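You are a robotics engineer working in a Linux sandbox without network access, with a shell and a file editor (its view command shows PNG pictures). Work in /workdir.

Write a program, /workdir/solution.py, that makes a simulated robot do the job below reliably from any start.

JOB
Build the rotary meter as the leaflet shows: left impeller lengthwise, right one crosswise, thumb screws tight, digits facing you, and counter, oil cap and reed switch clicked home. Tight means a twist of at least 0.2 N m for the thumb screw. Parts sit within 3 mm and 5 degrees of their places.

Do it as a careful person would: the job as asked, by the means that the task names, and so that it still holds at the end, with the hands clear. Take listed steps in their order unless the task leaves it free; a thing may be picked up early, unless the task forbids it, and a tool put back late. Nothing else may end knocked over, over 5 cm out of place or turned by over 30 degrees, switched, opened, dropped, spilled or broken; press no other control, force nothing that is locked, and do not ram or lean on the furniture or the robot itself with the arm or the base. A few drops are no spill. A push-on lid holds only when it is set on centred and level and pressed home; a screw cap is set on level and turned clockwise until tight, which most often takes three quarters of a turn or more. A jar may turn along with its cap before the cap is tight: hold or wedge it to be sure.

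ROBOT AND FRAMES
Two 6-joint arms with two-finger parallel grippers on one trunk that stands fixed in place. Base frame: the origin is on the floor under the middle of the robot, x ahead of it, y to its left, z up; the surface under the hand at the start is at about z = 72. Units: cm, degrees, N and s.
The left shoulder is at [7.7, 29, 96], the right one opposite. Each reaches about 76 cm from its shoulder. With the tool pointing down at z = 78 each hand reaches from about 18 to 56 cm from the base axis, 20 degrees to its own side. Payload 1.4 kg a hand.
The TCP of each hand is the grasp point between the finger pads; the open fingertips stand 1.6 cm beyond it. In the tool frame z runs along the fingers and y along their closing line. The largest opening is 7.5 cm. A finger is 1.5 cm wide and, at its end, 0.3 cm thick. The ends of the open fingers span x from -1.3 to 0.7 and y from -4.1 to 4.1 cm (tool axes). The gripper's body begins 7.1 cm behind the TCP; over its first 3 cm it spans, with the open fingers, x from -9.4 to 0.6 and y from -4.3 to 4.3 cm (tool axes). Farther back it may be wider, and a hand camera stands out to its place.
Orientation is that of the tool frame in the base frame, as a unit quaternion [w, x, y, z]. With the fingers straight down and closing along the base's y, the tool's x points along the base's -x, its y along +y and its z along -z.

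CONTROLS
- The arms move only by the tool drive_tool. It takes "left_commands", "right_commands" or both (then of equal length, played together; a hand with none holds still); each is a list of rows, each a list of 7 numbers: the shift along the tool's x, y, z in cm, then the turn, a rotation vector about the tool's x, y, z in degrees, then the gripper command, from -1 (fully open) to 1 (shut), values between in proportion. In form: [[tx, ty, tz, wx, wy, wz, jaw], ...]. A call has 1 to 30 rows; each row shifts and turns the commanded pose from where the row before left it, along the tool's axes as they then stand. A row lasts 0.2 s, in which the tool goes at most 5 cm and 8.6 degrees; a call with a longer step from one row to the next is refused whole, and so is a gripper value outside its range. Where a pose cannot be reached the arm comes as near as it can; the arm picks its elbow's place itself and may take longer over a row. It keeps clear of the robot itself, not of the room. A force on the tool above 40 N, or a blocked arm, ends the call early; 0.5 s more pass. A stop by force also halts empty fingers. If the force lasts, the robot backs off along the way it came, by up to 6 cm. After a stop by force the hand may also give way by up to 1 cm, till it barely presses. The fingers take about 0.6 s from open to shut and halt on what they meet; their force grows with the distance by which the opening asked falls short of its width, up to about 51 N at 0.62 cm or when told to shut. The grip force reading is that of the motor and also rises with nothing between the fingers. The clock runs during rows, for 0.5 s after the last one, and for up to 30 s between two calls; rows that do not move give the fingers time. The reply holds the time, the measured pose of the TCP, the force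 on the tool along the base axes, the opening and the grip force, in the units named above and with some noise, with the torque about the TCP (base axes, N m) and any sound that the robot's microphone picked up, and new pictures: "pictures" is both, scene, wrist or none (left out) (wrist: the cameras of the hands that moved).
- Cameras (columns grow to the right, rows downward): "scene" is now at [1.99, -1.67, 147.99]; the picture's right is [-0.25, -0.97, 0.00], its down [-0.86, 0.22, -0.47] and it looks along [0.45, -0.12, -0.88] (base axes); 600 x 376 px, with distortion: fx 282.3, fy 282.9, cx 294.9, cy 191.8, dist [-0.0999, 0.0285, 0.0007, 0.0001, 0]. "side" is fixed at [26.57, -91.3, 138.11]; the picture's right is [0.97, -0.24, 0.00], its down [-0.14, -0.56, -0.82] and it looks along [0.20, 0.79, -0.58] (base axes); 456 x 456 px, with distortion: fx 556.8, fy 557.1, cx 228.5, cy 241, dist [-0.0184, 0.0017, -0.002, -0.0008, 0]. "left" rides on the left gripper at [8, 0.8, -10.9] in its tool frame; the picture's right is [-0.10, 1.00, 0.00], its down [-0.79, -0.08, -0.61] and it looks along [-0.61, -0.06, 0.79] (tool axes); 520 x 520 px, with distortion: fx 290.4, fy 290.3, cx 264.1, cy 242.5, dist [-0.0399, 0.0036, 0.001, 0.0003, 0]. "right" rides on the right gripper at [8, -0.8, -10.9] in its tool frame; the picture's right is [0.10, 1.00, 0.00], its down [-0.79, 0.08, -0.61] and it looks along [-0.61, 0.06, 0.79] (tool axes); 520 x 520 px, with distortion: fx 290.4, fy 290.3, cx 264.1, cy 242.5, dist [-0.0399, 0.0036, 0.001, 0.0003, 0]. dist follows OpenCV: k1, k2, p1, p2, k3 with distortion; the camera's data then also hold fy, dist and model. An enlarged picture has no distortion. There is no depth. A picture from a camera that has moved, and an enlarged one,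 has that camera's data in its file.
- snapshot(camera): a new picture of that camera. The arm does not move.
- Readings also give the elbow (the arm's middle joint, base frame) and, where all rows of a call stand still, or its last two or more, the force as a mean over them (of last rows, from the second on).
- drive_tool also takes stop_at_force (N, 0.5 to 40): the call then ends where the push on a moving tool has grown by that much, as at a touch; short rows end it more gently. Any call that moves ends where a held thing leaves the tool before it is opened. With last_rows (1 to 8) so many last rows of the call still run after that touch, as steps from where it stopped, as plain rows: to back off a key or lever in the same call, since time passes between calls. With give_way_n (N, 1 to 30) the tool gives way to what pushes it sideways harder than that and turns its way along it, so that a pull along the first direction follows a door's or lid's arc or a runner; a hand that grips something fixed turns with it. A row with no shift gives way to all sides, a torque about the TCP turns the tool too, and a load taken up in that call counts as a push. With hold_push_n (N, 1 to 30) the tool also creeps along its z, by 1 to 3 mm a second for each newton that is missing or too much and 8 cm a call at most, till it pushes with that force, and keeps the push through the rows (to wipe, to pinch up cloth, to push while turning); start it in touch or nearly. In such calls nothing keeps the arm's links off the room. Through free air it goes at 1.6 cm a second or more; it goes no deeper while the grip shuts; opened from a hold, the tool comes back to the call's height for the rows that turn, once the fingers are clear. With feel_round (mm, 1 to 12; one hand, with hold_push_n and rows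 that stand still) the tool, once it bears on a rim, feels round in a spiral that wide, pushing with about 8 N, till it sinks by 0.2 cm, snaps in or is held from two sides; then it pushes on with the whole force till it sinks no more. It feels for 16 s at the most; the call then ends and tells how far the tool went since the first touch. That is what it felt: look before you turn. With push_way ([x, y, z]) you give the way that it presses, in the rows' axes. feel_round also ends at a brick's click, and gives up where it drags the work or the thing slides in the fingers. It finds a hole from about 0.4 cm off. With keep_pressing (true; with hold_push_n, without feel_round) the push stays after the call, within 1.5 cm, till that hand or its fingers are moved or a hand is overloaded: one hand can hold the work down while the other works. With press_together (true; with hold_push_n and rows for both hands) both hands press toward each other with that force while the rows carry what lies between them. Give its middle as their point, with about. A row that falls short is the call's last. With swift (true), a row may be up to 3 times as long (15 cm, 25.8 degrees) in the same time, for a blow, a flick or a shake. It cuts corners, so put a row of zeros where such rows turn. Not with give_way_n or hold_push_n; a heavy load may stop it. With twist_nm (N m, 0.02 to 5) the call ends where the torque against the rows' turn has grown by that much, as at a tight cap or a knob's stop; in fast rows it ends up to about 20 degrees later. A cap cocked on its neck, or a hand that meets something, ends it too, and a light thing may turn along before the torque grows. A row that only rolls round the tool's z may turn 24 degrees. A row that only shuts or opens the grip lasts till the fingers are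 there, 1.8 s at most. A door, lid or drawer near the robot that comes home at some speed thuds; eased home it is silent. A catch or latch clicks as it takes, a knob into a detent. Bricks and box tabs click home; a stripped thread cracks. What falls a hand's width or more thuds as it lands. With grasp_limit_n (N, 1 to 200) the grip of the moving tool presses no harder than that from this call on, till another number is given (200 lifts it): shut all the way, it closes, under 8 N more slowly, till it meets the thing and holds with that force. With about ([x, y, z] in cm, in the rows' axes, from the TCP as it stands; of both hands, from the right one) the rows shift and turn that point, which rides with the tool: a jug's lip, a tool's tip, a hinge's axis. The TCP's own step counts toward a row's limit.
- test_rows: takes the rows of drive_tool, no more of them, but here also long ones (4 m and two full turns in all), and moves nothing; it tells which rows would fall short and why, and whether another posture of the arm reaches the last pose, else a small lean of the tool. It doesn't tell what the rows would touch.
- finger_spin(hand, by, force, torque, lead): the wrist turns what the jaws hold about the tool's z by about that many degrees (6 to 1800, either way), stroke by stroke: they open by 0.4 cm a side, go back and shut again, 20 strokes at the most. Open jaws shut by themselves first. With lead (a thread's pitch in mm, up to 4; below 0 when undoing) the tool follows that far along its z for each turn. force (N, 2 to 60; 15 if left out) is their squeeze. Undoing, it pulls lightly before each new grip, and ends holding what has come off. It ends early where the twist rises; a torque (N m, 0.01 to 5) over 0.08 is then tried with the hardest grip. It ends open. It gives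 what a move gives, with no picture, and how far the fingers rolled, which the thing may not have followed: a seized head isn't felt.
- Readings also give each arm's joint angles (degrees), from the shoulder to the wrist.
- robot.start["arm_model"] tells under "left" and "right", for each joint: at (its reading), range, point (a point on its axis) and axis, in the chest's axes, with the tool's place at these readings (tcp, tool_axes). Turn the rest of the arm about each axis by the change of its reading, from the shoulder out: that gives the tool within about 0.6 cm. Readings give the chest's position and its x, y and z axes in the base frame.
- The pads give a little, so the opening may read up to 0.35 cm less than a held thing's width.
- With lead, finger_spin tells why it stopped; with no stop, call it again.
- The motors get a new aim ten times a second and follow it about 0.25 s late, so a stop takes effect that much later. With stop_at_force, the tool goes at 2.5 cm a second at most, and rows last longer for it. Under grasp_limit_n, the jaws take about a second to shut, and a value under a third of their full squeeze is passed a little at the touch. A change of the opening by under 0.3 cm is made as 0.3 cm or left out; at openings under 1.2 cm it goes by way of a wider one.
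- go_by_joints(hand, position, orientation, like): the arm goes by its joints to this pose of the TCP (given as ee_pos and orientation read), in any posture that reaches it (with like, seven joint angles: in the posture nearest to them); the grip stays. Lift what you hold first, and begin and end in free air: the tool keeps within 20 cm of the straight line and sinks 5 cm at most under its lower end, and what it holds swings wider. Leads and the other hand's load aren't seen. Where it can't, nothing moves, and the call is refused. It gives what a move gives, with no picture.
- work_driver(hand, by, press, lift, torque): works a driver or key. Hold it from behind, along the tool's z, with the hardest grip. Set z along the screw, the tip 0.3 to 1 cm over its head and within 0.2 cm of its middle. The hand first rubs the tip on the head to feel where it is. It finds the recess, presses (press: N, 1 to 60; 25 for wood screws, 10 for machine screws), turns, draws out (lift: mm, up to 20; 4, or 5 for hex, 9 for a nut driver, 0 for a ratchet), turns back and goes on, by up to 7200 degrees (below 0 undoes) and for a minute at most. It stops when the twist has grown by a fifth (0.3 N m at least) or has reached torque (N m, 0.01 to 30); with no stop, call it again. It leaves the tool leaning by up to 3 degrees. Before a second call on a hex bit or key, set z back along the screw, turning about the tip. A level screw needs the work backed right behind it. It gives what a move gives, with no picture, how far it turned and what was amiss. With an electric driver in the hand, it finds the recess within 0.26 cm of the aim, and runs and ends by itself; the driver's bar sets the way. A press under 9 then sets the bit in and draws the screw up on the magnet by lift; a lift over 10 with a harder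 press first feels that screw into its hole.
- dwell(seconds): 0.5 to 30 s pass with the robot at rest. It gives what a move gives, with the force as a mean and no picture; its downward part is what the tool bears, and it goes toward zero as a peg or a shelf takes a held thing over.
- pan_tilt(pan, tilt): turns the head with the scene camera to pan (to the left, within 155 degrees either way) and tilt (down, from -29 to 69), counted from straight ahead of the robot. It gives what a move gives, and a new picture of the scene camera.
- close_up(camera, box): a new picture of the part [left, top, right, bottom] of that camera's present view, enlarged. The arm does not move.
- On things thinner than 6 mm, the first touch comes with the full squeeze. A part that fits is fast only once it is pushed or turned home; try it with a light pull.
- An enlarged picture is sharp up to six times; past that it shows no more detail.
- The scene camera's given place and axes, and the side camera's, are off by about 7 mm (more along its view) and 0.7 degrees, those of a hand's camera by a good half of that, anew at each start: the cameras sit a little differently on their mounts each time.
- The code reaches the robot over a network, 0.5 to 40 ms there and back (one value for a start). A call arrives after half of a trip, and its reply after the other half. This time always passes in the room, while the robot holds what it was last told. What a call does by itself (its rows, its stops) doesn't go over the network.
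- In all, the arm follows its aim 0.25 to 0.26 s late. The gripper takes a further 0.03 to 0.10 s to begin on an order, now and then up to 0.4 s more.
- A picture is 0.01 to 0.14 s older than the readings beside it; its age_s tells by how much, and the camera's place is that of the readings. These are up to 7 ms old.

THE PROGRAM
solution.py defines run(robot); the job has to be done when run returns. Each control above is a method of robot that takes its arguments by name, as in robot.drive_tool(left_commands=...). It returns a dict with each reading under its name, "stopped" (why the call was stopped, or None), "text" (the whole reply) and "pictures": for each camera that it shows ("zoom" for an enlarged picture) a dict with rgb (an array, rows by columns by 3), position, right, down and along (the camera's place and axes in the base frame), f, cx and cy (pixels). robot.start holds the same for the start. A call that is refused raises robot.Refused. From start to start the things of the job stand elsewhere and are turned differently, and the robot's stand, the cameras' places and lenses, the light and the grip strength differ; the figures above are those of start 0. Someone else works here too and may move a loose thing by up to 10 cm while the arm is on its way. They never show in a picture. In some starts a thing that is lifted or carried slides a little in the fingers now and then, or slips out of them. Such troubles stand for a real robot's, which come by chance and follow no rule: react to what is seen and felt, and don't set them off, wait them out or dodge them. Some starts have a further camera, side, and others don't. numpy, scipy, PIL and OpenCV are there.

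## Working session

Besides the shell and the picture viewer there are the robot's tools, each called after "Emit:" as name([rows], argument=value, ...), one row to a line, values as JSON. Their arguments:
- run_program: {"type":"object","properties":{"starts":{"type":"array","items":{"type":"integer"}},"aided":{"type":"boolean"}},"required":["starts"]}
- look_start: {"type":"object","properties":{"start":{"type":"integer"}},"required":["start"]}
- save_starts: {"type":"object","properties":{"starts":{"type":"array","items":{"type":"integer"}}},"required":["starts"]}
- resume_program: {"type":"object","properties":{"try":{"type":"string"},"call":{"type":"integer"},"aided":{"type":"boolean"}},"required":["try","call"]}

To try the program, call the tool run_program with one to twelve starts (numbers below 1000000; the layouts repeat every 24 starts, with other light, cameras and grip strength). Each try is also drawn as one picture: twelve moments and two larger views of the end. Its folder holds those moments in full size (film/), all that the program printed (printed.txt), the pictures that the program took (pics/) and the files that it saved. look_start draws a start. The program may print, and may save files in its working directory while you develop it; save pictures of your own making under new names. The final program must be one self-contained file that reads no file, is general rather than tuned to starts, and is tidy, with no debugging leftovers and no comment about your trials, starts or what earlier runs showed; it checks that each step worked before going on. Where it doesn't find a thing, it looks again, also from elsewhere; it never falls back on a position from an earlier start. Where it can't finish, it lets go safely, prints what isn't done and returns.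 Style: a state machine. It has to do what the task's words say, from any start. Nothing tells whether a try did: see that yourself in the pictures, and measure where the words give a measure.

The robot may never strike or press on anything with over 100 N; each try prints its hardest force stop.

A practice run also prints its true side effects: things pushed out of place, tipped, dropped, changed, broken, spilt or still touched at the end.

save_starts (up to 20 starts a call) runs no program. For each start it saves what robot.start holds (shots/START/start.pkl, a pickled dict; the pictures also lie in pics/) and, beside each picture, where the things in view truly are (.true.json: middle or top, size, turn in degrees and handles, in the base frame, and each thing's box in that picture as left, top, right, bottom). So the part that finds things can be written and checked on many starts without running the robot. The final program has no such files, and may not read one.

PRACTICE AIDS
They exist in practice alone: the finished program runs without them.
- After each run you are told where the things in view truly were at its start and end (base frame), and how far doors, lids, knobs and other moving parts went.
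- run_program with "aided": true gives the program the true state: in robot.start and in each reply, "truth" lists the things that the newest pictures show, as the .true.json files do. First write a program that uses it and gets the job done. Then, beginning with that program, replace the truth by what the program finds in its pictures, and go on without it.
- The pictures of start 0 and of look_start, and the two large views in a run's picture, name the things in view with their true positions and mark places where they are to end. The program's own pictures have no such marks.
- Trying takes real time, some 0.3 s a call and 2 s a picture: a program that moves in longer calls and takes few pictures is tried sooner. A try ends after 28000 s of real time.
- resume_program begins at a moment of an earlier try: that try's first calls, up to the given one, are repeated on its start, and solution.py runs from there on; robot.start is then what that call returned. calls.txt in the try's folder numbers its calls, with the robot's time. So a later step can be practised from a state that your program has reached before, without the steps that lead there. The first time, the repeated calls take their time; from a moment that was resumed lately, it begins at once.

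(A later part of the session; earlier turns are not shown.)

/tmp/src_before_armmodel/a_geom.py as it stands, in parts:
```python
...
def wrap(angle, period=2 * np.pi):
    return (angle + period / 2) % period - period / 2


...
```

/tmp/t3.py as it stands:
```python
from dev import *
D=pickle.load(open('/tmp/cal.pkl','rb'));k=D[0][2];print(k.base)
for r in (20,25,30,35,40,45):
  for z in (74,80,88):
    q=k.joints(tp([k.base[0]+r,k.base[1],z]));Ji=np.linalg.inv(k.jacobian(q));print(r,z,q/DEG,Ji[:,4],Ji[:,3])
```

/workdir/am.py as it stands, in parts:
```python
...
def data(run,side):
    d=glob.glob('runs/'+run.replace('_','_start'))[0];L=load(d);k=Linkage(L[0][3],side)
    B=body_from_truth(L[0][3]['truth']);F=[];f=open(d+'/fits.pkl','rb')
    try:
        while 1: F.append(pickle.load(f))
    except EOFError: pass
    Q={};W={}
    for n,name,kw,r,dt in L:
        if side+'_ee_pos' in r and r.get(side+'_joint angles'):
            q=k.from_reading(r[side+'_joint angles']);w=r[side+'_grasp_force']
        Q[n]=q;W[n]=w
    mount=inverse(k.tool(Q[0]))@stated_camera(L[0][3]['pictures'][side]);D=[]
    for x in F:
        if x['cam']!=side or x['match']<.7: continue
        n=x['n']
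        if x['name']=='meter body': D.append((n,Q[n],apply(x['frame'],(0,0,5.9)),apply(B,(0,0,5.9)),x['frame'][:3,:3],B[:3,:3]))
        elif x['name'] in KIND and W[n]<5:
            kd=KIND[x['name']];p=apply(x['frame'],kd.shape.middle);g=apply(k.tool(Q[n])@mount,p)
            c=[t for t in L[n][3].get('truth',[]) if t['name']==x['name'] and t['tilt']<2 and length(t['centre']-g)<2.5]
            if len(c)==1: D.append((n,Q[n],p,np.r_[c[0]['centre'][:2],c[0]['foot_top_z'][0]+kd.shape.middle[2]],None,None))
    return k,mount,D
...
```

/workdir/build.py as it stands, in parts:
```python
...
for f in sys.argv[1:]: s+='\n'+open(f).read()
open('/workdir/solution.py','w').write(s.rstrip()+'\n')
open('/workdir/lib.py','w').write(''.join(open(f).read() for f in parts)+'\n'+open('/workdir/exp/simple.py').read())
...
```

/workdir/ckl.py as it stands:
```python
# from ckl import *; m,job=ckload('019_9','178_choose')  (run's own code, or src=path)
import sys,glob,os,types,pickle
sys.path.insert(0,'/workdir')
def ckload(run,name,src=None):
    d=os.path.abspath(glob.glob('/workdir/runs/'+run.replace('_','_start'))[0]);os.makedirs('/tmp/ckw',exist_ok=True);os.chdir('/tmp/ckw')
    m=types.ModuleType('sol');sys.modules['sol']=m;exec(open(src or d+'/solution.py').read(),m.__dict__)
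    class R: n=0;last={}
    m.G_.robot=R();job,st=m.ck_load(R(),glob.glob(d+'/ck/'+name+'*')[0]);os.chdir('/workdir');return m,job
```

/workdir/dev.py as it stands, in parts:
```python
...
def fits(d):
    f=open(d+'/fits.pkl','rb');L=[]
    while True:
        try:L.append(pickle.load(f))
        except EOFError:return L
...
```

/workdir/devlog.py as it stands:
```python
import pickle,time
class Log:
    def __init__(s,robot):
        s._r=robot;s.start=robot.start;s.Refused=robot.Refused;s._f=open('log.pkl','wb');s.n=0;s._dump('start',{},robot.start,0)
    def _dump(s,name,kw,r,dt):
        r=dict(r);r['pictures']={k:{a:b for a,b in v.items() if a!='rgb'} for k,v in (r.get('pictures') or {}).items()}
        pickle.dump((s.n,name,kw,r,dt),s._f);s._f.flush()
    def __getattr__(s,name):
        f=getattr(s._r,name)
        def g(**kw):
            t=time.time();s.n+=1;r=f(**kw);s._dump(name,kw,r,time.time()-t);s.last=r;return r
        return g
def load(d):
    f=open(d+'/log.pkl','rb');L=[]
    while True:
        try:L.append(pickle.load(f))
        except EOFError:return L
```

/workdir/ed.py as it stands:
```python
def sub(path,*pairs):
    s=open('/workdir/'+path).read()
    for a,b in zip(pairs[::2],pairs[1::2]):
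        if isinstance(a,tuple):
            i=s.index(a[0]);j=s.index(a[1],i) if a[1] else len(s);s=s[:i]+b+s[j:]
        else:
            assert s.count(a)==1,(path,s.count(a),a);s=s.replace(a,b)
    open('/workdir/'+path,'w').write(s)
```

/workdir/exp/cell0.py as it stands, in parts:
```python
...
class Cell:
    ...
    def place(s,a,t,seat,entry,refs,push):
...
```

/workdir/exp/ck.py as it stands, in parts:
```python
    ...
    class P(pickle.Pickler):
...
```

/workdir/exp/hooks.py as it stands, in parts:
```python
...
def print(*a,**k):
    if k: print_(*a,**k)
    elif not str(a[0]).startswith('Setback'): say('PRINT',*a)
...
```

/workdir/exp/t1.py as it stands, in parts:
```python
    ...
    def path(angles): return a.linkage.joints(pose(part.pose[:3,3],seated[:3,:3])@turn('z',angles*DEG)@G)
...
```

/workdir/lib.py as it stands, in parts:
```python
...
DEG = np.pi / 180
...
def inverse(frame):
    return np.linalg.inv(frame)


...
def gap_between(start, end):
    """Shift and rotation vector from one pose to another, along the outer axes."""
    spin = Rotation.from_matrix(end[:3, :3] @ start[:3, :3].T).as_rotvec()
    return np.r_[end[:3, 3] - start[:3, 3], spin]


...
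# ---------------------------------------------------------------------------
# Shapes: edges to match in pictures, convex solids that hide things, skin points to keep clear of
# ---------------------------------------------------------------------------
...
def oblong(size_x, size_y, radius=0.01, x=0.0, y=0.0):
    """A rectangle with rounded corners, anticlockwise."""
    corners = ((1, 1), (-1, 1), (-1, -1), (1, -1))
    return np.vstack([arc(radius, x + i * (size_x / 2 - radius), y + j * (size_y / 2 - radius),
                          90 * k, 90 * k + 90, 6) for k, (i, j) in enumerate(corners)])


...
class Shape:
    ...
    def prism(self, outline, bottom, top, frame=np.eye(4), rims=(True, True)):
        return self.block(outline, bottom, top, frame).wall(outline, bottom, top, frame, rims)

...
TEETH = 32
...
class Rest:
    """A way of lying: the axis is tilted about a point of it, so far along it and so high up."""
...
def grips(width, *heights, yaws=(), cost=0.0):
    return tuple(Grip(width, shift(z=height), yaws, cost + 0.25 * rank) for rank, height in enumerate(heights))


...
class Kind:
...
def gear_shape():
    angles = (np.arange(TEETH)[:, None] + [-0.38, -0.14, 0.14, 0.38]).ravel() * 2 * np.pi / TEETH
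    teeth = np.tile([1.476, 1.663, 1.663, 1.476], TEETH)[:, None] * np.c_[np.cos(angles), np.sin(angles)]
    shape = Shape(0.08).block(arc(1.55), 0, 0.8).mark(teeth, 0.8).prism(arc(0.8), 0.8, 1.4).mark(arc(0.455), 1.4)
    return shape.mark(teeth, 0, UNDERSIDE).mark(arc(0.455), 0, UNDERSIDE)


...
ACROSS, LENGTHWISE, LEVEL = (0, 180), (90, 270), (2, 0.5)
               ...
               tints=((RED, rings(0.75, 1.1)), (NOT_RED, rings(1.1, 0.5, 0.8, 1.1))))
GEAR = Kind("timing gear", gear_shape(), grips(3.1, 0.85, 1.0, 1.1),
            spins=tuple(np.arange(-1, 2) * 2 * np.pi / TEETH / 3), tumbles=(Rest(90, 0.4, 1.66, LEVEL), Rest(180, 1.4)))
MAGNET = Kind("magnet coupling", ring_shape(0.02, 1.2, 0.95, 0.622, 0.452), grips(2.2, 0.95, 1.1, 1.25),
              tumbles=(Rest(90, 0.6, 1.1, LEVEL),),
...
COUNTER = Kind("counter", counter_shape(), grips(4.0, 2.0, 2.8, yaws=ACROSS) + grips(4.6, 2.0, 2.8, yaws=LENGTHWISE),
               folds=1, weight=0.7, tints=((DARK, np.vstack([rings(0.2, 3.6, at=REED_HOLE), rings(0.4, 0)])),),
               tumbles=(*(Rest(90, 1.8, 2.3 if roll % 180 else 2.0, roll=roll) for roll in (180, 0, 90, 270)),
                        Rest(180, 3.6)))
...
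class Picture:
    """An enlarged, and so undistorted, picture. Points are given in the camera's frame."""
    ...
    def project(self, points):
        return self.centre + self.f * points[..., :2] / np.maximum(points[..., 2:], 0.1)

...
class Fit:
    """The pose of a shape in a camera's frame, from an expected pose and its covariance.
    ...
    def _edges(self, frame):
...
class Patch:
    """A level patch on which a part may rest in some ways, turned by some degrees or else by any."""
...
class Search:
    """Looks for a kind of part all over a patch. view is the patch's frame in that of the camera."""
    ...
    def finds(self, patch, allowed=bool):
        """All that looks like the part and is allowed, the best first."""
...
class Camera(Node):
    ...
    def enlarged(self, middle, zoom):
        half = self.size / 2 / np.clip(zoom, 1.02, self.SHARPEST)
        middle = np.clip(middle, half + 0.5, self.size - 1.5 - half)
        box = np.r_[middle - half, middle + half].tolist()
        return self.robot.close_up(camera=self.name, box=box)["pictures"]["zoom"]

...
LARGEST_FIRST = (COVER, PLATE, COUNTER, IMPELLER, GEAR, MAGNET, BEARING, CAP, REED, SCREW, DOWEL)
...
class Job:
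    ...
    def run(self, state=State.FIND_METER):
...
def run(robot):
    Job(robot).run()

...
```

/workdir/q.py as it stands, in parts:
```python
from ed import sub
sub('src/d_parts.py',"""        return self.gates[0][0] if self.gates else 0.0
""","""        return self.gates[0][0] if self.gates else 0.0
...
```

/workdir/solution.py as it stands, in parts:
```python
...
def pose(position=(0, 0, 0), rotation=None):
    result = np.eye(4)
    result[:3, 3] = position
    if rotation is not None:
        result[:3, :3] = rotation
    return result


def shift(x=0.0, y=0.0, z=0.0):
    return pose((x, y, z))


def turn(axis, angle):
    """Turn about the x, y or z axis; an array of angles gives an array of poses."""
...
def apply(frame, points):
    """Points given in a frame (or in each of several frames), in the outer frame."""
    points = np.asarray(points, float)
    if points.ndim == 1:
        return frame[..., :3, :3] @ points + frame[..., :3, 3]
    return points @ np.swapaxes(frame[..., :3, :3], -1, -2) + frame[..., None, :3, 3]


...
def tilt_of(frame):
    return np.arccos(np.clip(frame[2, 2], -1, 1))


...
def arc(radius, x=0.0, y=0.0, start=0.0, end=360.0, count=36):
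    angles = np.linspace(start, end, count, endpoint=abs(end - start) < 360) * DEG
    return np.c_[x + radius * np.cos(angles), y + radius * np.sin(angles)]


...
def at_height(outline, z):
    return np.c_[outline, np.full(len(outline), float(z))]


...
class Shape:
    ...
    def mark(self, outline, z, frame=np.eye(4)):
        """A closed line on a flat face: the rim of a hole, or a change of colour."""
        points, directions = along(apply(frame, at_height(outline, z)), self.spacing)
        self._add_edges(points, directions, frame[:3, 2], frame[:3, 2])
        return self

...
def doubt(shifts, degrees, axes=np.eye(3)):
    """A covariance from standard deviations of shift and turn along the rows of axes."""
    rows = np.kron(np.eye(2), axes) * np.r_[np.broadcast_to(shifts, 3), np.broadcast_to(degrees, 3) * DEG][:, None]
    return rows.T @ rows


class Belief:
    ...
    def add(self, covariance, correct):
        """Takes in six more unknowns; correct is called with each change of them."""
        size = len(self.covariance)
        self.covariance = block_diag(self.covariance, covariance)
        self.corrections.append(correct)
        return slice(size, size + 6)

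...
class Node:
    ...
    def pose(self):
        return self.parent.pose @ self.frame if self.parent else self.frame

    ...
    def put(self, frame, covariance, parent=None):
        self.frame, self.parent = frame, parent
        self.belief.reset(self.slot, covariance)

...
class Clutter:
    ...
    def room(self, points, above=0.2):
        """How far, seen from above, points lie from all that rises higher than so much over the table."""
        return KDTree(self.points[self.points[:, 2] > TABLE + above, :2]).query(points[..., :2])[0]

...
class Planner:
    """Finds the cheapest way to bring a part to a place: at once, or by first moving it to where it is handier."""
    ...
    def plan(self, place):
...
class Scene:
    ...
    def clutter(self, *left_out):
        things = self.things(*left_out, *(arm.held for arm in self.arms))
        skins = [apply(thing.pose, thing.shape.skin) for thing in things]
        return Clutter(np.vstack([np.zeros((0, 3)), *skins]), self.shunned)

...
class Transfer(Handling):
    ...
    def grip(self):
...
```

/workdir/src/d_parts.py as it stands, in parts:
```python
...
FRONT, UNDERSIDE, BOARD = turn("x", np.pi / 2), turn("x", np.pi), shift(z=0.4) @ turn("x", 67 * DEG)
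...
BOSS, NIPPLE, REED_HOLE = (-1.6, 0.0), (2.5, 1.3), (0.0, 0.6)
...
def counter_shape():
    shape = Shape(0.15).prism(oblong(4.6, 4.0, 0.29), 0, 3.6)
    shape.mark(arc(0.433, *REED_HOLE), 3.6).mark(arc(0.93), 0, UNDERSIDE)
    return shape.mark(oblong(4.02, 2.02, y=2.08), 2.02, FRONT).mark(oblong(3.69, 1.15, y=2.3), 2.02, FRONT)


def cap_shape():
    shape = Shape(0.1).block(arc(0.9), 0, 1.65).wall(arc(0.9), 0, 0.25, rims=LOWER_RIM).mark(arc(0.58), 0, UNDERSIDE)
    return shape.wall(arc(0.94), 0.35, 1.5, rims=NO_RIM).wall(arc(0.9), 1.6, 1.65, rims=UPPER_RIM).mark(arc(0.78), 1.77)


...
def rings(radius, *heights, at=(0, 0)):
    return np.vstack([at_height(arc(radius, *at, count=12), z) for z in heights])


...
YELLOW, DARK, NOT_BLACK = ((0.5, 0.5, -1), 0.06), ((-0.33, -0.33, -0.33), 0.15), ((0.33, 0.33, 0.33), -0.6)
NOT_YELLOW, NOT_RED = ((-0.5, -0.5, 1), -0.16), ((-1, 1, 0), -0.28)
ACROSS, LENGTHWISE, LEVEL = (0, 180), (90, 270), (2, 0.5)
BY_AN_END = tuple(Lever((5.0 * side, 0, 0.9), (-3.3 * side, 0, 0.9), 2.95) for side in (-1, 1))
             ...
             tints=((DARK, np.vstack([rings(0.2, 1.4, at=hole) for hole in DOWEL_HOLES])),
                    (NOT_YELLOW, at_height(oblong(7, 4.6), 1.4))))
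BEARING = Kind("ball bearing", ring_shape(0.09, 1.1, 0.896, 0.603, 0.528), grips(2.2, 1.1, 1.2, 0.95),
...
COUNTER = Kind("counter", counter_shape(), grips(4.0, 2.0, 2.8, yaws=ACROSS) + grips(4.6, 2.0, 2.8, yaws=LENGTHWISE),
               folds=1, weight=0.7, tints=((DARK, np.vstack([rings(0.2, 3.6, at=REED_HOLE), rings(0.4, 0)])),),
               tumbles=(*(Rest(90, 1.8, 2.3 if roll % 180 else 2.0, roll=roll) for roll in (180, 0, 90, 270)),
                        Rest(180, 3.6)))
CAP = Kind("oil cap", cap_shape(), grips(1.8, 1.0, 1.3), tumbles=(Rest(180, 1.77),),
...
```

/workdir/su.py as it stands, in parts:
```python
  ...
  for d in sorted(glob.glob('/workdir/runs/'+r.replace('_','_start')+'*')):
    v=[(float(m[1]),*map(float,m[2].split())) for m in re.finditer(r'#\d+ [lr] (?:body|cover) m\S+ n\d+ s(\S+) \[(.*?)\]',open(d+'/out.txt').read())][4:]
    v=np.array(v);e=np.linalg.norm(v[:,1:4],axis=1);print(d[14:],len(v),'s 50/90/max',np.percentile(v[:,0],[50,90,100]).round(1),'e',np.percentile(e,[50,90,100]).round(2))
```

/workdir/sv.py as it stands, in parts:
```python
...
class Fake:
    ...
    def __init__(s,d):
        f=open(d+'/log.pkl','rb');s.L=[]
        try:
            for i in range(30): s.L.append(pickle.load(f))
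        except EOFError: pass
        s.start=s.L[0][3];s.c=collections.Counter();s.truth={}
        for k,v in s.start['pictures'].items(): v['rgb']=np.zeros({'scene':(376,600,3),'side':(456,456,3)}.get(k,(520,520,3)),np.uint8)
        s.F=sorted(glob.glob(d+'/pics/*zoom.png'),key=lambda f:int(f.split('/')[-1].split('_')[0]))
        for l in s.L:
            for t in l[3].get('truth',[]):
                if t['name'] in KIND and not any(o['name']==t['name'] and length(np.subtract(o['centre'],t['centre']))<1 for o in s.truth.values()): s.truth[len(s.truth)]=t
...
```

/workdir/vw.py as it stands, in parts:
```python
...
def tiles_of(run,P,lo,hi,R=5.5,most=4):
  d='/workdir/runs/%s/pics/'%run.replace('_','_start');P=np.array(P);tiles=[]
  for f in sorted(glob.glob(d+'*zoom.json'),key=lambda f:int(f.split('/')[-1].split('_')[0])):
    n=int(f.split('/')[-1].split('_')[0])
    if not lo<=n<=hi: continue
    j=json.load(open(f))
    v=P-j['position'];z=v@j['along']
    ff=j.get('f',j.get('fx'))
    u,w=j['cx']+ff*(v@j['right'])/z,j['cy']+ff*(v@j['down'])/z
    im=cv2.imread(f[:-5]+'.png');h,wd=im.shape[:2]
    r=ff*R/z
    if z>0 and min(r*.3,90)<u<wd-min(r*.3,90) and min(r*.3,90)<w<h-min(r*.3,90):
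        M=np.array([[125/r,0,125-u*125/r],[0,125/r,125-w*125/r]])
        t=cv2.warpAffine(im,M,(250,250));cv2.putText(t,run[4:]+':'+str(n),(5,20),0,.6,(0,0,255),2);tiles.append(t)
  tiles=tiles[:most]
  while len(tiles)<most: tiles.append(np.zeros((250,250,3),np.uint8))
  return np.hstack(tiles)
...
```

View /tmp/m.png

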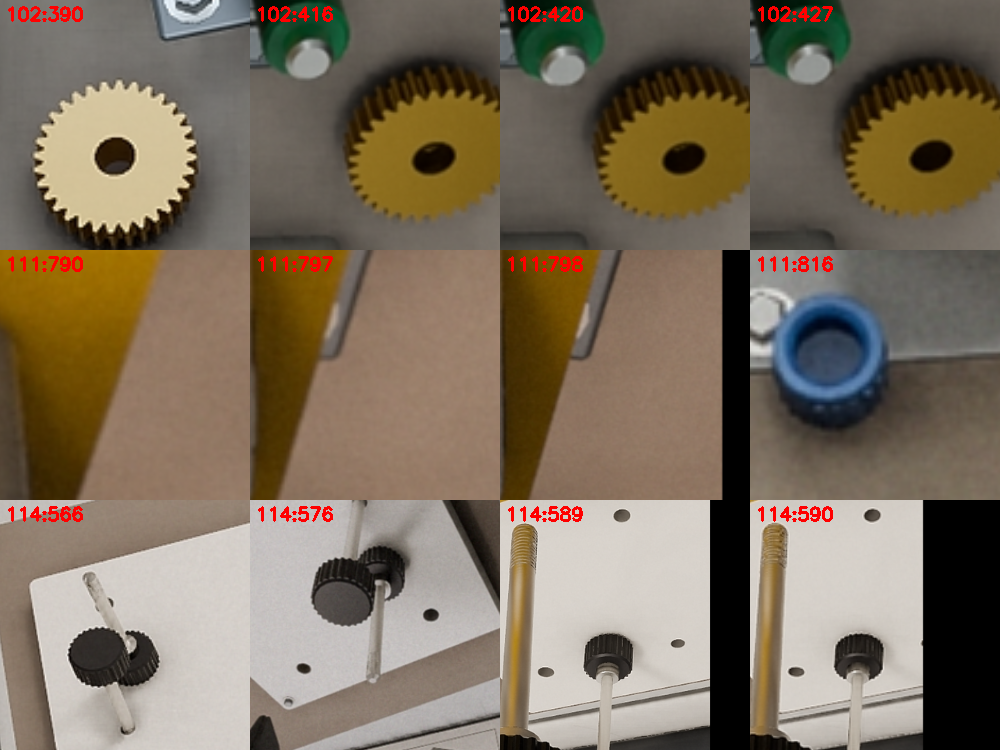

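```bash
cd /workdir && cat > /tmp/e.py <<'E'
from ed import sub
sub('src/d_parts.py',('GEAR = Kind(','MAGNET = Kind('),'''GEAR = Kind("timing gear", gear_shape(), grips(3.1, 0.85, 1.0, 1.1), spins=tuple(np.arange(-1, 2) * 120 * DEG / TEETH),
            tumbles=(Rest(90, 0.4, 1.66, LEVEL), Rest(180, 1.4)))
''')
E
PYTHONPATH=/workdir python3 /tmp/e.py; python3 build.py devlog.py exp/simple.py exp/hooks.py exp/ck.py
cat > /tmp/t.py <<'E'
from lib import *
import glob,pickle,sys,json,time
from devlog import load
K={k.name:k for k in LARGEST_FIRST}
def test(run,names,lo=0,most=3):
    d='/workdir/runs/'+run.replace('_','_start');L=load(d);out=open(d+'/out.txt').read()
    Z=dict(zip([l[0] for l in L if l[1]=='close_up'],sorted(glob.glob(d+'/pics/*zoom.png'),key=lambda f:int(f.split('/')[-1].split('_')[0]))))
    ns={int(n) for n in re.findall(r'APPROACH #\d+ t\d+\n\t#(\d+)',out)};f=open(d+'/fits.pkl','rb');c=0
    while c<most:
        try: r=pickle.load(f)
        except EOFError: break
        if r['n'] in ns and r['n']>lo and r['name'].split()[-1] in names:
            k=K[r['name']];pic=Picture(dict(L[r['n']][3]['pictures']['zoom'],rgb=cv2.imread(Z[r['n']])[...,::-1]));t=time.time();c+=1
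            S=Search(pic,r['exp'],k);sc=[max([x.score for x in S.finds(Patch((0,0,0),(2,2),(rest,)))],default=0) for rest in k.rests+k.tumbles]
            tr=[t['tilt'] for t in L[r['n']][3]['truth'] if t['name']==k.name]
            print(run,r['n'],k.name,tr,np.round(sc,1),'%.0fs'%(time.time()-t),flush=True)
if sys.argv[1]=='1':
    test('031_102','gear',340,4);test('031_111','cap',700);test('031_112','counter',560,3)
else:
    test('031_109','counter',583,2);test('031_107','cap coupling gear',0,5);test('031_113','cap bearing',0,3)
E
for i in 1 2; do timeout 400 ./py /tmp/t.py $i > /tmp/o$i.txt 2>&1 & done; wait; cat /tmp/o[12].txt
```

```text
031_102 366 timing gear [0, 180] [10.6  1.   0. ] 10s
031_102 457 timing gear [0, 180] [0.  0.  7.3] 12s
031_102 507 timing gear [0, 180] [5.8 1.5 2.3] 12s
031_102 594 timing gear [] [6. 0. 0.] 13s
031_111 746 oil cap [0] [6.1 3.5 3.8] 2s
031_111 769 oil cap [174] [1.5 1.2 2.3] 2s
031_111 972 oil cap [176] [2.4 1.8 1.8] 2s
031_112 564 counter [0] [6.7 0.  0.  0.  0.  0. ] 8s
031_112 586 counter [90] [1.6 0.  1.8 0.  0.  1.8] 10s
031_112 779 counter [90] [3.1 0.  0.  0.  0.  2.5] 11s
031_109 586 counter [180] [6.1 0.  0.  0.  1.7 5.1] 10s
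031_109 791 counter [180] [4.8 0.  0.  0.  0.  3.6] 9s
031_107 319 timing gear [0, 0] [9.7 1.2 2.8] 11s
031_107 351 timing gear [0, 0] [7.2 1.6 0. ] 12s
031_107 382 magnet coupling [0] [8.7 0. ] 2s
031_107 407 magnet coupling [0] [8.8 0. ] 2s
031_107 618 oil cap [0] [6.3 2.8 3.7] 2s
031_113 206 ball bearing [0, 0] [8.5 0. ] 2s
031_113 232 ball bearing [0, 0] [8.9 0. ] 2s
031_113 527 oil cap [0] [6.8 2.6 3.6] 2s
```

```bash
cd /workdir && cat > /tmp/t2.py <<'E'
from ckl import *
import time,numpy as np,glob,os
rng=np.random.default_rng(int(sys.argv[1]))
def desc(pl): return '%s %s c%.1f w%.1f h%.1f p%d/%d'%(pl.place.name[-8:],pl.arm.side[0],pl.cost,pl.grip.width,pl.grip.frame[2,3],180-m.tilt_of(pl.part.pose@pl.grasp)/m.DEG,180-m.tilt_of(s.meter.pose@pl.place.frame@pl.spin@pl.grasp)/m.DEG)
def test(p,place,rests):
  for i,r in enumerate(rests):
    while True:
        p.put(m.shift(rng.uniform(-10,25),rng.uniform(-15,5))@m.turn('z',rng.uniform(0,6.3))@r.frame,m.doubt(.1,1),s.meter);p.found=True
        if s.clutter(p).room(m.apply(p.pose,p.shape.skin)).min()>1: break
    out=[];t=time.time()
    for k in range(5):
        pl=m.Planner(s.arms,s.clutter(p),s.meter.pose,p).plan(place);out.append(desc(pl))
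        if pl.place is place: break
        p.put(pl.place.frame@pl.spin,m.doubt(.1,1),s.meter)
    print(i,'%.0fs'%(time.time()-t),' | '.join(out),flush=True)
F=sorted(glob.glob('/workdir/runs/030_start97/ck/*choose*'),key=lambda f:int(os.path.basename(f).split('_')[0]))[6:]
for kind in ('GEAR','SCREW','CAP'):
  while F:
    m,job=ckload('030_97',os.path.basename(F.pop(0)),'/workdir/solution.py');s=job.scene
    if job.steps[0].kind is getattr(m,kind): break
  k=job.steps[0].kind;test([p for p in s.parts if p.kind is k][0],job.steps[0],k.tumbles[-1:]*2)
E
for i in 1 2; do timeout 300 ./py /tmp/t2.py $i > /tmp/p$i.txt 2>&1 & done; wait; cat /tmp/p[12].txt
```

```text
0 13s mat r c11.8 w3.1 h0.8 p49/40 | ing gear r c2.8 w3.1 h1.0 p29/59
1 13s mat r c11.5 w3.1 h0.8 p50/40 | ing gear r c2.8 w3.1 h1.0 p29/59
0 16s mat r c13.0 w0.6 h4.8 p59/37 | mb screw r c1.8 w2.4 h7.7 p27/54
1 14s mat r c13.0 w0.6 h4.8 p59/37 | mb screw r c1.8 w2.4 h7.7 p27/54
0 23s mat r c27.1 w1.8 h1.0 p49/39 | oil cap r c12.8 w1.8 h1.3 p30/60
1 25s mat r c27.9 w1.8 h1.0 p49/39 | oil cap r c12.8 w1.8 h1.3 p30/60
0 15s mat l c11.4 w3.1 h0.8 p49/40 | ing gear l c3.1 w3.1 h0.8 p19/69
1 13s mat r c11.5 w3.1 h0.8 p50/40 | ing gear r c2.8 w3.1 h1.0 p29/59
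0 14s mat r c13.0 w0.6 h4.8 p59/37 | mb screw r c1.8 w2.4 h7.7 p27/54
1 13s mat r c13.0 w0.6 h4.8 p59/37 | mb screw r c1.8 w2.4 h7.7 p27/54
0 24s mat r c27.1 w1.8 h1.0 p49/39 | oil cap r c12.8 w1.8 h1.3 p30/60
1 22s mat r c27.1 w1.8 h1.0 p49/39 | oil cap r c12.8 w1.8 h1.3 p30/60
```

```bash
cd /workdir; cat > /tmp/t.py <<'E'
from lib import *
import glob,pickle,sys,json,time
from devlog import load
K={k.name:k for k in LARGEST_FIRST}
tiles=[]
def test(run,n,rests):
    d='/workdir/runs/'+run.replace('_','_start');L=load(d)
    Z=dict(zip([l[0] for l in L if l[1]=='close_up'],sorted(glob.glob(d+'/pics/*zoom.png'),key=lambda f:int(f.split('/')[-1].split('_')[0]))))
    f=open(d+'/fits.pkl','rb')
    while True:
        r=pickle.load(f)
        if r['n']==n: break
    k=K[r['name']];im=cv2.imread(Z[n]);pic=Picture(dict(L[n][3]['pictures']['zoom'],rgb=im[...,::-1].copy()));F=[]
    for i in rests:
        rest=(k.rests+k.tumbles)[i]
        for y in (range(0,360,90) if k.folds else [0]):
            F.append((Fit(pic,k.shape,r['exp']@turn('z',y*DEG)@rest.frame,doubt(.4,3),(),k.spins),i,y))
    F.sort(key=lambda x:-x[0].merit);print(run,n,[('%.2f/%d s%.1f'%(f.match,f.count,f.surprise),i,y) for f,i,y in F[:3]],(gap_between(inverse(r['exp'])@F[0][0].expected,inverse(r['exp'])@F[0][0].frame)/[1,1,1,DEG,DEG,DEG]).round(2))
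    f=F[0][0];P=pic.project(apply(f.frame,f._edges(f.frame)[0]))
    lo=P.min(0)-25;s=300/(np.ptp(P,axis=0).max()+50);t=cv2.warpAffine(im,np.c_[np.eye(2)*s,-lo*s],(300,300))
    for p in (P-lo)*s: cv2.circle(t,tuple(map(int,p.round())),1,(0,255,0),-1)
    tiles.append(t)
test('031_109',586,range(6));test('031_112',586,range(6));test('031_111',769,(0,2));test('031_102',507,(0,2))
cv2.imwrite('/tmp/m.png',np.hstack(tiles))
E
./py /tmp/t.py
```

```text
031_109 586 [('0.75/205 s0.7', 0, 180), ('0.75/204 s0.7', 0, 0), ('0.67/225 s0.7', 5, 0)] [-0.14  0.21 -0.09 -0.45  0.57 -0.26]
031_112 586 [('0.80/158 s0.5', 2, 0), ('0.78/302 s0.5', 1, 180), ('0.77/158 s0.5', 2, 180)] [ 0.15 -0.02 -0.09  0.05  0.28  0.6 ]
031_111 769 [('0.64/145 s2.0', 2, 0), ('0.56/158 s2.5', 0, 0)] [ 0.17 -0.29  0.26  5.14  0.05  0.76]
031_102 507 [('0.81/261 s1.3', 2, 0), ('0.62/368 s0.2', 0, 0)] [ 0.    0.   -0.53 -0.13  0.2   0.01]
```

View /tmp/m.png

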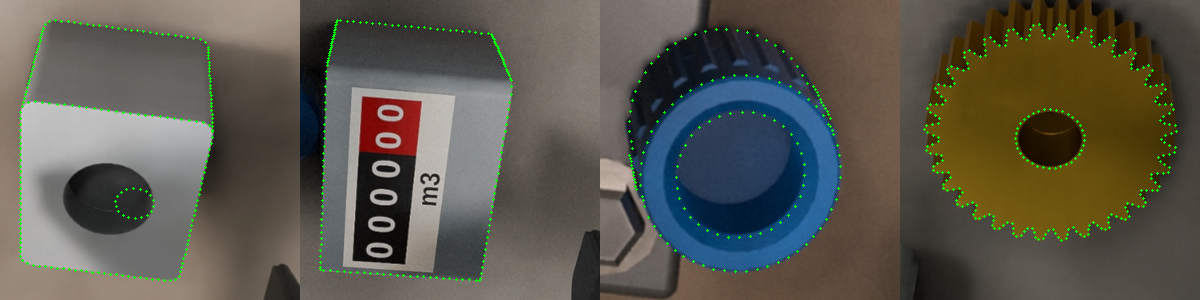

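```bash
cd /workdir && cat > /tmp/e.py <<'E'
from ed import sub
sub('src/d_parts.py','mark(arc(0.93), 0, UNDERSIDE)','mark(arc(1.07), 0, UNDERSIDE)','mark(arc(0.58), 0, UNDERSIDE)','mark(arc(0.71), 0, UNDERSIDE)',
'''tints=((DARK, np.vstack([rings(0.2, 3.6, at=REED_HOLE), rings(0.4, 0)])),),
''','''tints=((DARK, np.vstack([rings(0.2, 3.6, at=REED_HOLE), rings(0.4, 0), BETWEEN_DIGITS])),),
''',
'''               folds=1, weight=0.7, tints''','''               tints''',
'''                        Rest(180, 3.6)))''','''                        Rest(180, 3.6)), folds=1, weight=0.7)''',
'''ACROSS, LENGTHWISE, LEVEL =''','''BETWEEN_DIGITS = [(x, -2.02, 2.3) for x in (-1.23, -0.615, 0)]
ACROSS, LENGTHWISE, LEVEL =''')
E
PYTHONPATH=/workdir python3 /tmp/e.py; python3 build.py; sed -i "s/    f=F\[0\]\[0\];P=/    print('  tint',[round(pic.tinted_share(k,f.frame,()),2) for f,i,y in F[:3]]);f=F[0][0];P=/" /tmp/t.py; ./py /tmp/t.py; awk 'length>120{print FILENAME":"FNR": "length}' solution.py; head -32 solution.py; cat > /tmp/u.py <<'E'
import ast,re,collections
s=open('/workdir/solution.py').read();t=ast.parse(s);c=collections.Counter(re.findall(r'\w+',s))
names=set()
for n in ast.walk(t):
    if isinstance(n,(ast.FunctionDef,ast.ClassDef)): names.add(n.name)
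    if isinstance(n,ast.Name) and isinstance(n.ctx,ast.Store): names.add(n.id)
    if isinstance(n,ast.Attribute) and isinstance(n.ctx,ast.Store): names.add(n.attr)
    if isinstance(n,ast.alias): names.add((n.asname or n.name))
    if isinstance(n,ast.arg): names.add(n.arg)
print([n for n in names if c[n]<2])
E
python3 /tmp/u.py; grep -n "open(\|pickle\|truth" solution.py; timeout 200 ./py sv.py 031_103 031_112 | cut -c1-300
```

```text
031_109 586 [('0.75/205 s0.7', 0, 180), ('0.75/204 s0.7', 0, 0), ('0.63/232 s1.0', 5, 180)] [-0.14  0.21 -0.09 -0.45  0.57 -0.26]
  tint [1.0, 1.0, 1.0]
031_112 586 [('0.80/158 s0.5', 2, 0), ('0.78/302 s0.5', 1, 180), ('0.77/158 s0.5', 2, 180)] [ 0.15 -0.02 -0.09  0.05  0.28  0.6 ]
  tint [np.float64(0.0), 1.0, np.float64(0.0)]
031_111 769 [('0.73/154 s1.4', 2, 0), ('0.56/158 s2.5', 0, 0)] [ 0.02 -0.32 -0.15  3.24  0.17 -0.7 ]
  tint [np.float64(0.92), 1.0]
031_102 507 [('0.81/261 s1.3', 2, 0), ('0.62/368 s0.2', 0, 0)] [ 0.    0.   -0.53 -0.13  0.2   0.01]
  tint [1.0, 1.0]
solution.py:517: 121
import collections
import contextlib
import enum
import functools
import itertools
import re
from dataclasses import dataclass

import cv2
import numpy as np
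from scipy.linalg import block_diag
from scipy.ndimage import maximum_filter1d
from scipy.spatial import ConvexHull, KDTree
from scipy.spatial.transform import Rotation

DEG = np.pi / 180
UP = np.array([0.0, 0.0, 1.0])


# ---------------------------------------------------------------------------
# Poses: 4 x 4 matrices, lengths in cm, angles in radians
# ---------------------------------------------------------------------------

def pose(position=(0, 0, 0), rotation=None):
    result = np.eye(4)
    result[:3, 3] = position
    if rotation is not None:
        result[:3, :3] = rotation
    return result


def shift(x=0.0, y=0.0, z=0.0):
['give_up', 'recover', 'tilt_of', 'finish', 'wrap', 'recheck', 'tighten', 'choose']
031_103 51s 
031_112 68s 
peak MB 361
```

```bash
cd /workdir && cat src/a_geom.py | sed -n 30,94p; cat build.py; sed -n 517p solution.py; cat src/b_kin.py; sed -n 1,83p src/f_belief.py; sed -n 142,160p src/f_belief.py
```

```text
def shift(x=0.0, y=0.0, z=0.0):
    return pose((x, y, z))


def turn(axis, angle):
    """Turn about the x, y or z axis; an array of angles gives an array of poses."""
    angle = np.asarray(angle, float)
    i, j = {"x": (1, 2), "y": (2, 0), "z": (0, 1)}[axis]
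    result = np.tile(np.eye(4), angle.shape + (1, 1))
    result[..., i, i] = result[..., j, j] = np.cos(angle)
    result[..., j, i] = np.sin(angle)
    result[..., i, j] = -np.sin(angle)
    return result


def inverse(frame):
    return np.linalg.inv(frame)


def apply(frame, points):
    """Points given in a frame (or in each of several frames), in the outer frame."""
    points = np.asarray(points, float)
    if points.ndim == 1:
        return frame[..., :3, :3] @ points + frame[..., :3, 3]
    return points @ np.swapaxes(frame[..., :3, :3], -1, -2) + frame[..., None, :3, 3]


def nudge(step):
    """The pose made of a shift step[:3] and a rotation vector step[3:]."""
    return pose(step[:3], cv2.Rodrigues(np.array(step[3:], float))[0])


def step_of(frame):
    """The reverse of nudge."""
    return np.r_[frame[:3, 3], Rotation.from_matrix(frame[:3, :3]).as_rotvec()]


def gap_between(start, end):
    """Shift and rotation vector from one pose to another, along the outer axes."""
    spin = Rotation.from_matrix(end[:3, :3] @ start[:3, :3].T).as_rotvec()
    return np.r_[end[:3, 3] - start[:3, 3], spin]


def length(vectors):
    return np.linalg.norm(vectors, axis=-1)


def unit(vectors):
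    return vectors / np.maximum(length(vectors), 1e-12)[..., None]


def wrap(angle, period=2 * np.pi):
    return (angle + period / 2) % period - period / 2


def yaw_of(frame):
    return np.arctan2(frame[1, 0], frame[0, 0])


def tilt_of(frame):
    return np.arccos(np.clip(frame[2, 2], -1, 1))


import sys,glob
parts=sorted(glob.glob('/workdir/src/*.py'))
s=''.join(open(f).read() for f in parts)
for f in sys.argv[1:]: s+='\n'+open(f).read()
open('/workdir/solution.py','w').write(s.rstrip()+'\n')
open('/workdir/lib.py','w').write(''.join(open(f).read() for f in parts)+'\n'+open('/workdir/exp/simple.py').read())
compile(s,'solution.py','exec')
PLATE = Kind("head plate", plate_shape(), grips(5.9, 0.8, 1.0, 1.15, yaws=ACROSS), folds=1, weight=2.8, levers=BY_AN_END,
# ---------------------------------------------------------------------------
# Kinematics of one arm
# ---------------------------------------------------------------------------

class Linkage:
    """Joints: swing, shoulder, elbow, wrist pitch, wrist yaw, roll; alike for both arms."""

    SHOULDER, UPPER, FORE, FORE_SIDE, WRIST, HAND, CRANK = 2.0, 26.4, 24.5, 6.0, 7.39, 16.64, 4.4
    TOOL = pose((HAND, 0, -CRANK), [[0, 0, 1], [0, 1, 0], [-1, 0, 0]])
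    LOW = np.array([-140, -80, 24, -84, -82, -113]) * DEG
    HIGH = np.array([140, 110, 165, 84, 82, 113]) * DEG
    BEYOND = np.array([5, 5, 6, 3.5, 5, 4.5]) * DEG     # so far the aims may lie outside that working range
    STRETCHED = 55 * DEG                                # with a straighter elbow, friction reads as a large force

    def __init__(self, start, side):
        chest = pose(start["chest position"], np.array(start["chest axes"]).T)
        points = apply(chest, start["arm_model"][side]["point"])
        self.base = np.r_[points[0, :2], points[1, 2]]
        self.mirror = 1 if side == "right" else -1

    def from_reading(self, angles):
        swing, shoulder, _, elbow, pitch, yaw, roll = angles
        return np.array([self.mirror * swing, shoulder, elbow, pitch,
                         self.mirror * (90 - yaw), self.mirror * roll]) * DEG

    def frames(self, q):
        """The frame after each joint, and that of the tool."""
        q = np.moveaxis(np.asarray(q), -1, 0)
        links = (pose(self.base) @ turn("z", q[0]),
                 shift(self.SHOULDER) @ turn("y", q[1]),
                 shift(z=self.UPPER) @ turn("y", q[2] - np.pi / 2),
                 shift(self.FORE, 0, self.FORE_SIDE) @ turn("y", q[3]),
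                 shift(self.WRIST) @ turn("z", q[4]),
                 turn("x", q[5]),
                 self.TOOL)
        return list(itertools.accumulate(links, np.matmul))

    def tool(self, q):
        return self.frames(q)[-1]

    def jacobian(self, q, point=(0, 0, 0)):
        """Shift of a point of the tool and turn of the tool per radian of each joint."""
        frames = self.frames(q)
        axes = np.stack([frame[..., :3, k] for frame, k in zip(frames, (2, 1, 1, 1, 2, 0))], -1)
        levers = apply(frames[-1], point)[..., None] - np.stack([frame[..., :3, 3] for frame in frames[:6]], -1)
        return np.concatenate([np.cross(axes, levers, axis=-2), axes], -2)

    def joints(self, tool, least_elbow=LOW[2]):
        """Joint angles for one or many tool poses; what is too far is met in height only."""
        hand = tool @ inverse(self.TOOL)
        wrist = hand[..., :3, 3] - self.base
        swing = np.arctan2(wrist[..., 1], wrist[..., 0])
        local = turn("z", -swing) @ hand
        yaw = np.arcsin(np.clip(local[..., 1, 0], -1, 1))
        dip = np.arctan2(-local[..., 2, 0], local[..., 0, 0])
        roll = np.arctan2(-local[..., 1, 2], local[..., 1, 1])
        out = np.hypot(wrist[..., 0], wrist[..., 1]) - self.SHOULDER - self.WRIST * np.cos(dip)
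        up = wrist[..., 2] + self.WRIST * np.sin(dip)
        fore = np.hypot(self.FORE, self.FORE_SIDE)
        least_bend = least_elbow - 1e-4 - np.arctan2(self.FORE_SIDE, self.FORE)
        longest = self.UPPER ** 2 + fore ** 2 + 2 * self.UPPER * fore * np.cos(least_bend)
        out = np.minimum(out, np.sqrt(np.maximum(longest - up ** 2, 0)))
        bend = np.arccos(np.clip((out ** 2 + up ** 2 - self.UPPER ** 2 - fore ** 2)
                                 / (2 * self.UPPER * fore), -1, 1))
        shoulder = np.arctan2(out, up) - np.arctan2(fore * np.sin(bend), self.UPPER + fore * np.cos(bend))
        elbow = bend + np.arctan2(self.FORE_SIDE, self.FORE)
        return np.stack([swing, shoulder, elbow, dip + np.pi / 2 - shoulder - elbow, yaw, roll], -1)

    def margin(self, q):
        """How far the joints are from the nearest end of their working range."""
        return np.minimum(q - self.LOW, self.HIGH - q).min(-1)


# ---------------------------------------------------------------------------
# What is believed about arms, cameras and things: one Kalman filter over a tree of frames
# ---------------------------------------------------------------------------

def adjoint(frame):
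    """Carries a small shift and turn from a frame's own axes to the outer ones."""
    result = np.zeros((6, 6))
    result[:3, :3] = result[3:, 3:] = frame[:3, :3]
    result[:3, 3:] = np.cross(frame[:3, 3], frame[:3, :3].T).T
    return result


def doubt(shifts, degrees, axes=np.eye(3)):
    """A covariance from standard deviations of shift and turn along the rows of axes."""
    rows = np.kron(np.eye(2), axes) * np.r_[np.broadcast_to(shifts, 3), np.broadcast_to(degrees, 3) * DEG][:, None]
    return rows.T @ rows


class Belief:
    def __init__(self):
        self.covariance = np.zeros((0, 0))
        self.corrections = []

    def add(self, covariance, correct):
        """Takes in six more unknowns; correct is called with each change of them."""
        size = len(self.covariance)
        self.covariance = block_diag(self.covariance, covariance)
        self.corrections.append(correct)
        return slice(size, size + 6)

    def reset(self, slot, covariance, kept=0.0):
        self.covariance[slot] *= kept
        self.covariance[:, slot] *= kept
        self.covariance[slot, slot] += (1 - kept ** 2) * covariance

    def learn(self, rows, prior, step, information):
        """Updates by a fit that began with the covariance prior and moved by step."""
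        spread = self.covariance @ rows.T
        change = spread @ np.linalg.solve(prior, step)
        self.covariance -= spread @ np.linalg.solve(np.eye(6) + information @ prior, information) @ spread.T
        self.covariance = (self.covariance + self.covariance.T) / 2
        for correct, part in zip(self.corrections, change.reshape(-1, 6)):
            correct(part)


class Node:
    """An uncertain frame that rides on a parent: another node, an arm, or with None the robot's base."""

    def __init__(self, belief, frame, covariance, parent=None):
        self.belief, self.frame, self.parent = belief, frame, parent
        self.slot = belief.add(covariance, self._correct)

    def _correct(self, step):
        self.frame = self.frame @ nudge(step)

    @property
    def pose(self):
        return self.parent.pose @ self.frame if self.parent else self.frame

    def jacobian(self):
        rows = self.parent.jacobian() if self.parent else np.zeros((6, len(self.belief.covariance)))
        rows[:, self.slot] += adjoint(self.pose)
        return rows

    def jacobian_from(self, other):
        """How this frame, as seen from another, moves along its own axes with each unknown."""
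        return adjoint(inverse(self.pose)) @ (self.jacobian() - (other.jacobian() if other else 0))

    def put(self, frame, covariance, parent=None):
        self.frame, self.parent = frame, parent
        self.belief.reset(self.slot, covariance)

    def loosen(self, covariance):
        self.belief.covariance[self.slot, self.slot] += covariance

    def hand_to(self, parent):
        """Changes the parent, and keeps the pose and all that is known about it."""
        change = np.eye(len(self.belief.covariance))
        change[self.slot] = self.jacobian_from(parent)
        self.belief.covariance = change @ self.belief.covariance @ change.T
        self.frame, self.parent = (inverse(parent.pose) @ self.pose if parent else self.pose), parent



class Head:
    def __init__(self, robot, belief):
        self.robot, self.belief = robot, belief
        self.pose = stated_camera(robot.start["pictures"]["scene"])
        self.camera = Camera(robot, "scene", belief, np.eye(4), doubt((0.5, 0.5, 0.9), 0.5), self)

    def jacobian(self):
        return np.zeros((6, len(self.belief.covariance)))

    def turn_to(self, point):
        x, y, z = point - self.pose[:3, 3]
        reply = self.robot.pan_tilt(pan=float(np.arctan2(y, x) / DEG),
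                                    tilt=float(min(np.arctan2(-z, np.hypot(x, y)) / DEG, 68)))
        self.pose = stated_camera(reply["pictures"]["scene"])
```

```bash
cd /workdir && head -n -2 /tmp/t.py > /tmp/t3.py && cat >> /tmp/t3.py <<'E'
for r in (.94,.96,.98,1.0,1.02):
    COUNTER.shape=Shape(0.15).prism(oblong(4.6, 4.0, 0.29), 0, 3.6).mark(arc(r), 0, UNDERSIDE);print(r,end=' ');test('031_109',586,[5])
E
./py /tmp/t3.py | grep -v tint | cut -c1-50
```

```text
0.94 031_109 586 [('0.65/225 s0.7', 5, 0), ('0.65/
0.96 031_109 586 [('0.63/226 s0.7', 5, 0), ('0.63/
0.98 031_109 586 [('0.65/227 s0.7', 5, 0), ('0.65/
1.0 031_109 586 [('0.74/228 s0.7', 5, 0), ('0.74/2
1.02 031_109 586 [('0.88/229 s0.7', 5, 0), ('0.88/
```

```bash
cd /workdir && cat > /tmp/e.py <<'E'
from ed import sub
sub('src/d_parts.py','mark(arc(1.07), 0, UNDERSIDE)','mark(arc(1.024), 0, UNDERSIDE)',
'''folds=1, weight=2.8, levers=BY_AN_END,
''','''folds=1, weight=2.8,
''','''(NOT_YELLOW, at_height(oblong(7, 4.6), 1.4))))''','''(NOT_YELLOW, at_height(oblong(7, 4.6), 1.4))), levers=BY_AN_END)''')
W='''def wrap(angle, period=2 * np.pi):
    return (angle + period / 2) % period - period / 2


'''
T='''def tilt_of(frame):
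    return np.arccos(np.clip(frame[2, 2], -1, 1))


'''
sub('src/a_geom.py',W,'',T,'','import collections\n','''"""Builds the rotary meter in the order of its leaflet.

Parts are found and followed by fitting the edges of their shapes to pictures. Each fit also tells how the soft
arms and their cameras differ from their readings. The state machine, Job, stands at the end of this file.
"""

import collections
''')
s=open('exp/simple.py').read();open('exp/simple.py','w').write(W+T+s)
E
PYTHONPATH=/workdir python3 /tmp/e.py; python3 build.py; awk 'length>120{print FILENAME":"FNR": "length}' solution.py; grep -n "wrap(\|tilt_of" solution.py; cat > /tmp/t4.py <<'E'
import solution as m
print(len(m.LEAFLET_STEPS),[s.name for s in m.State if not hasattr(m.Job,s.name.lower())])
E
./py /tmp/t4.py; cp solution.py /workdir/sol_v1.py
```

```text
18 ['DONE']
```

```bash
cd /workdir; cmp solution.py sol_v1.py && echo same; ls runs | tail -3
```

```text
same
031_start114
031_start118
031_start119
```

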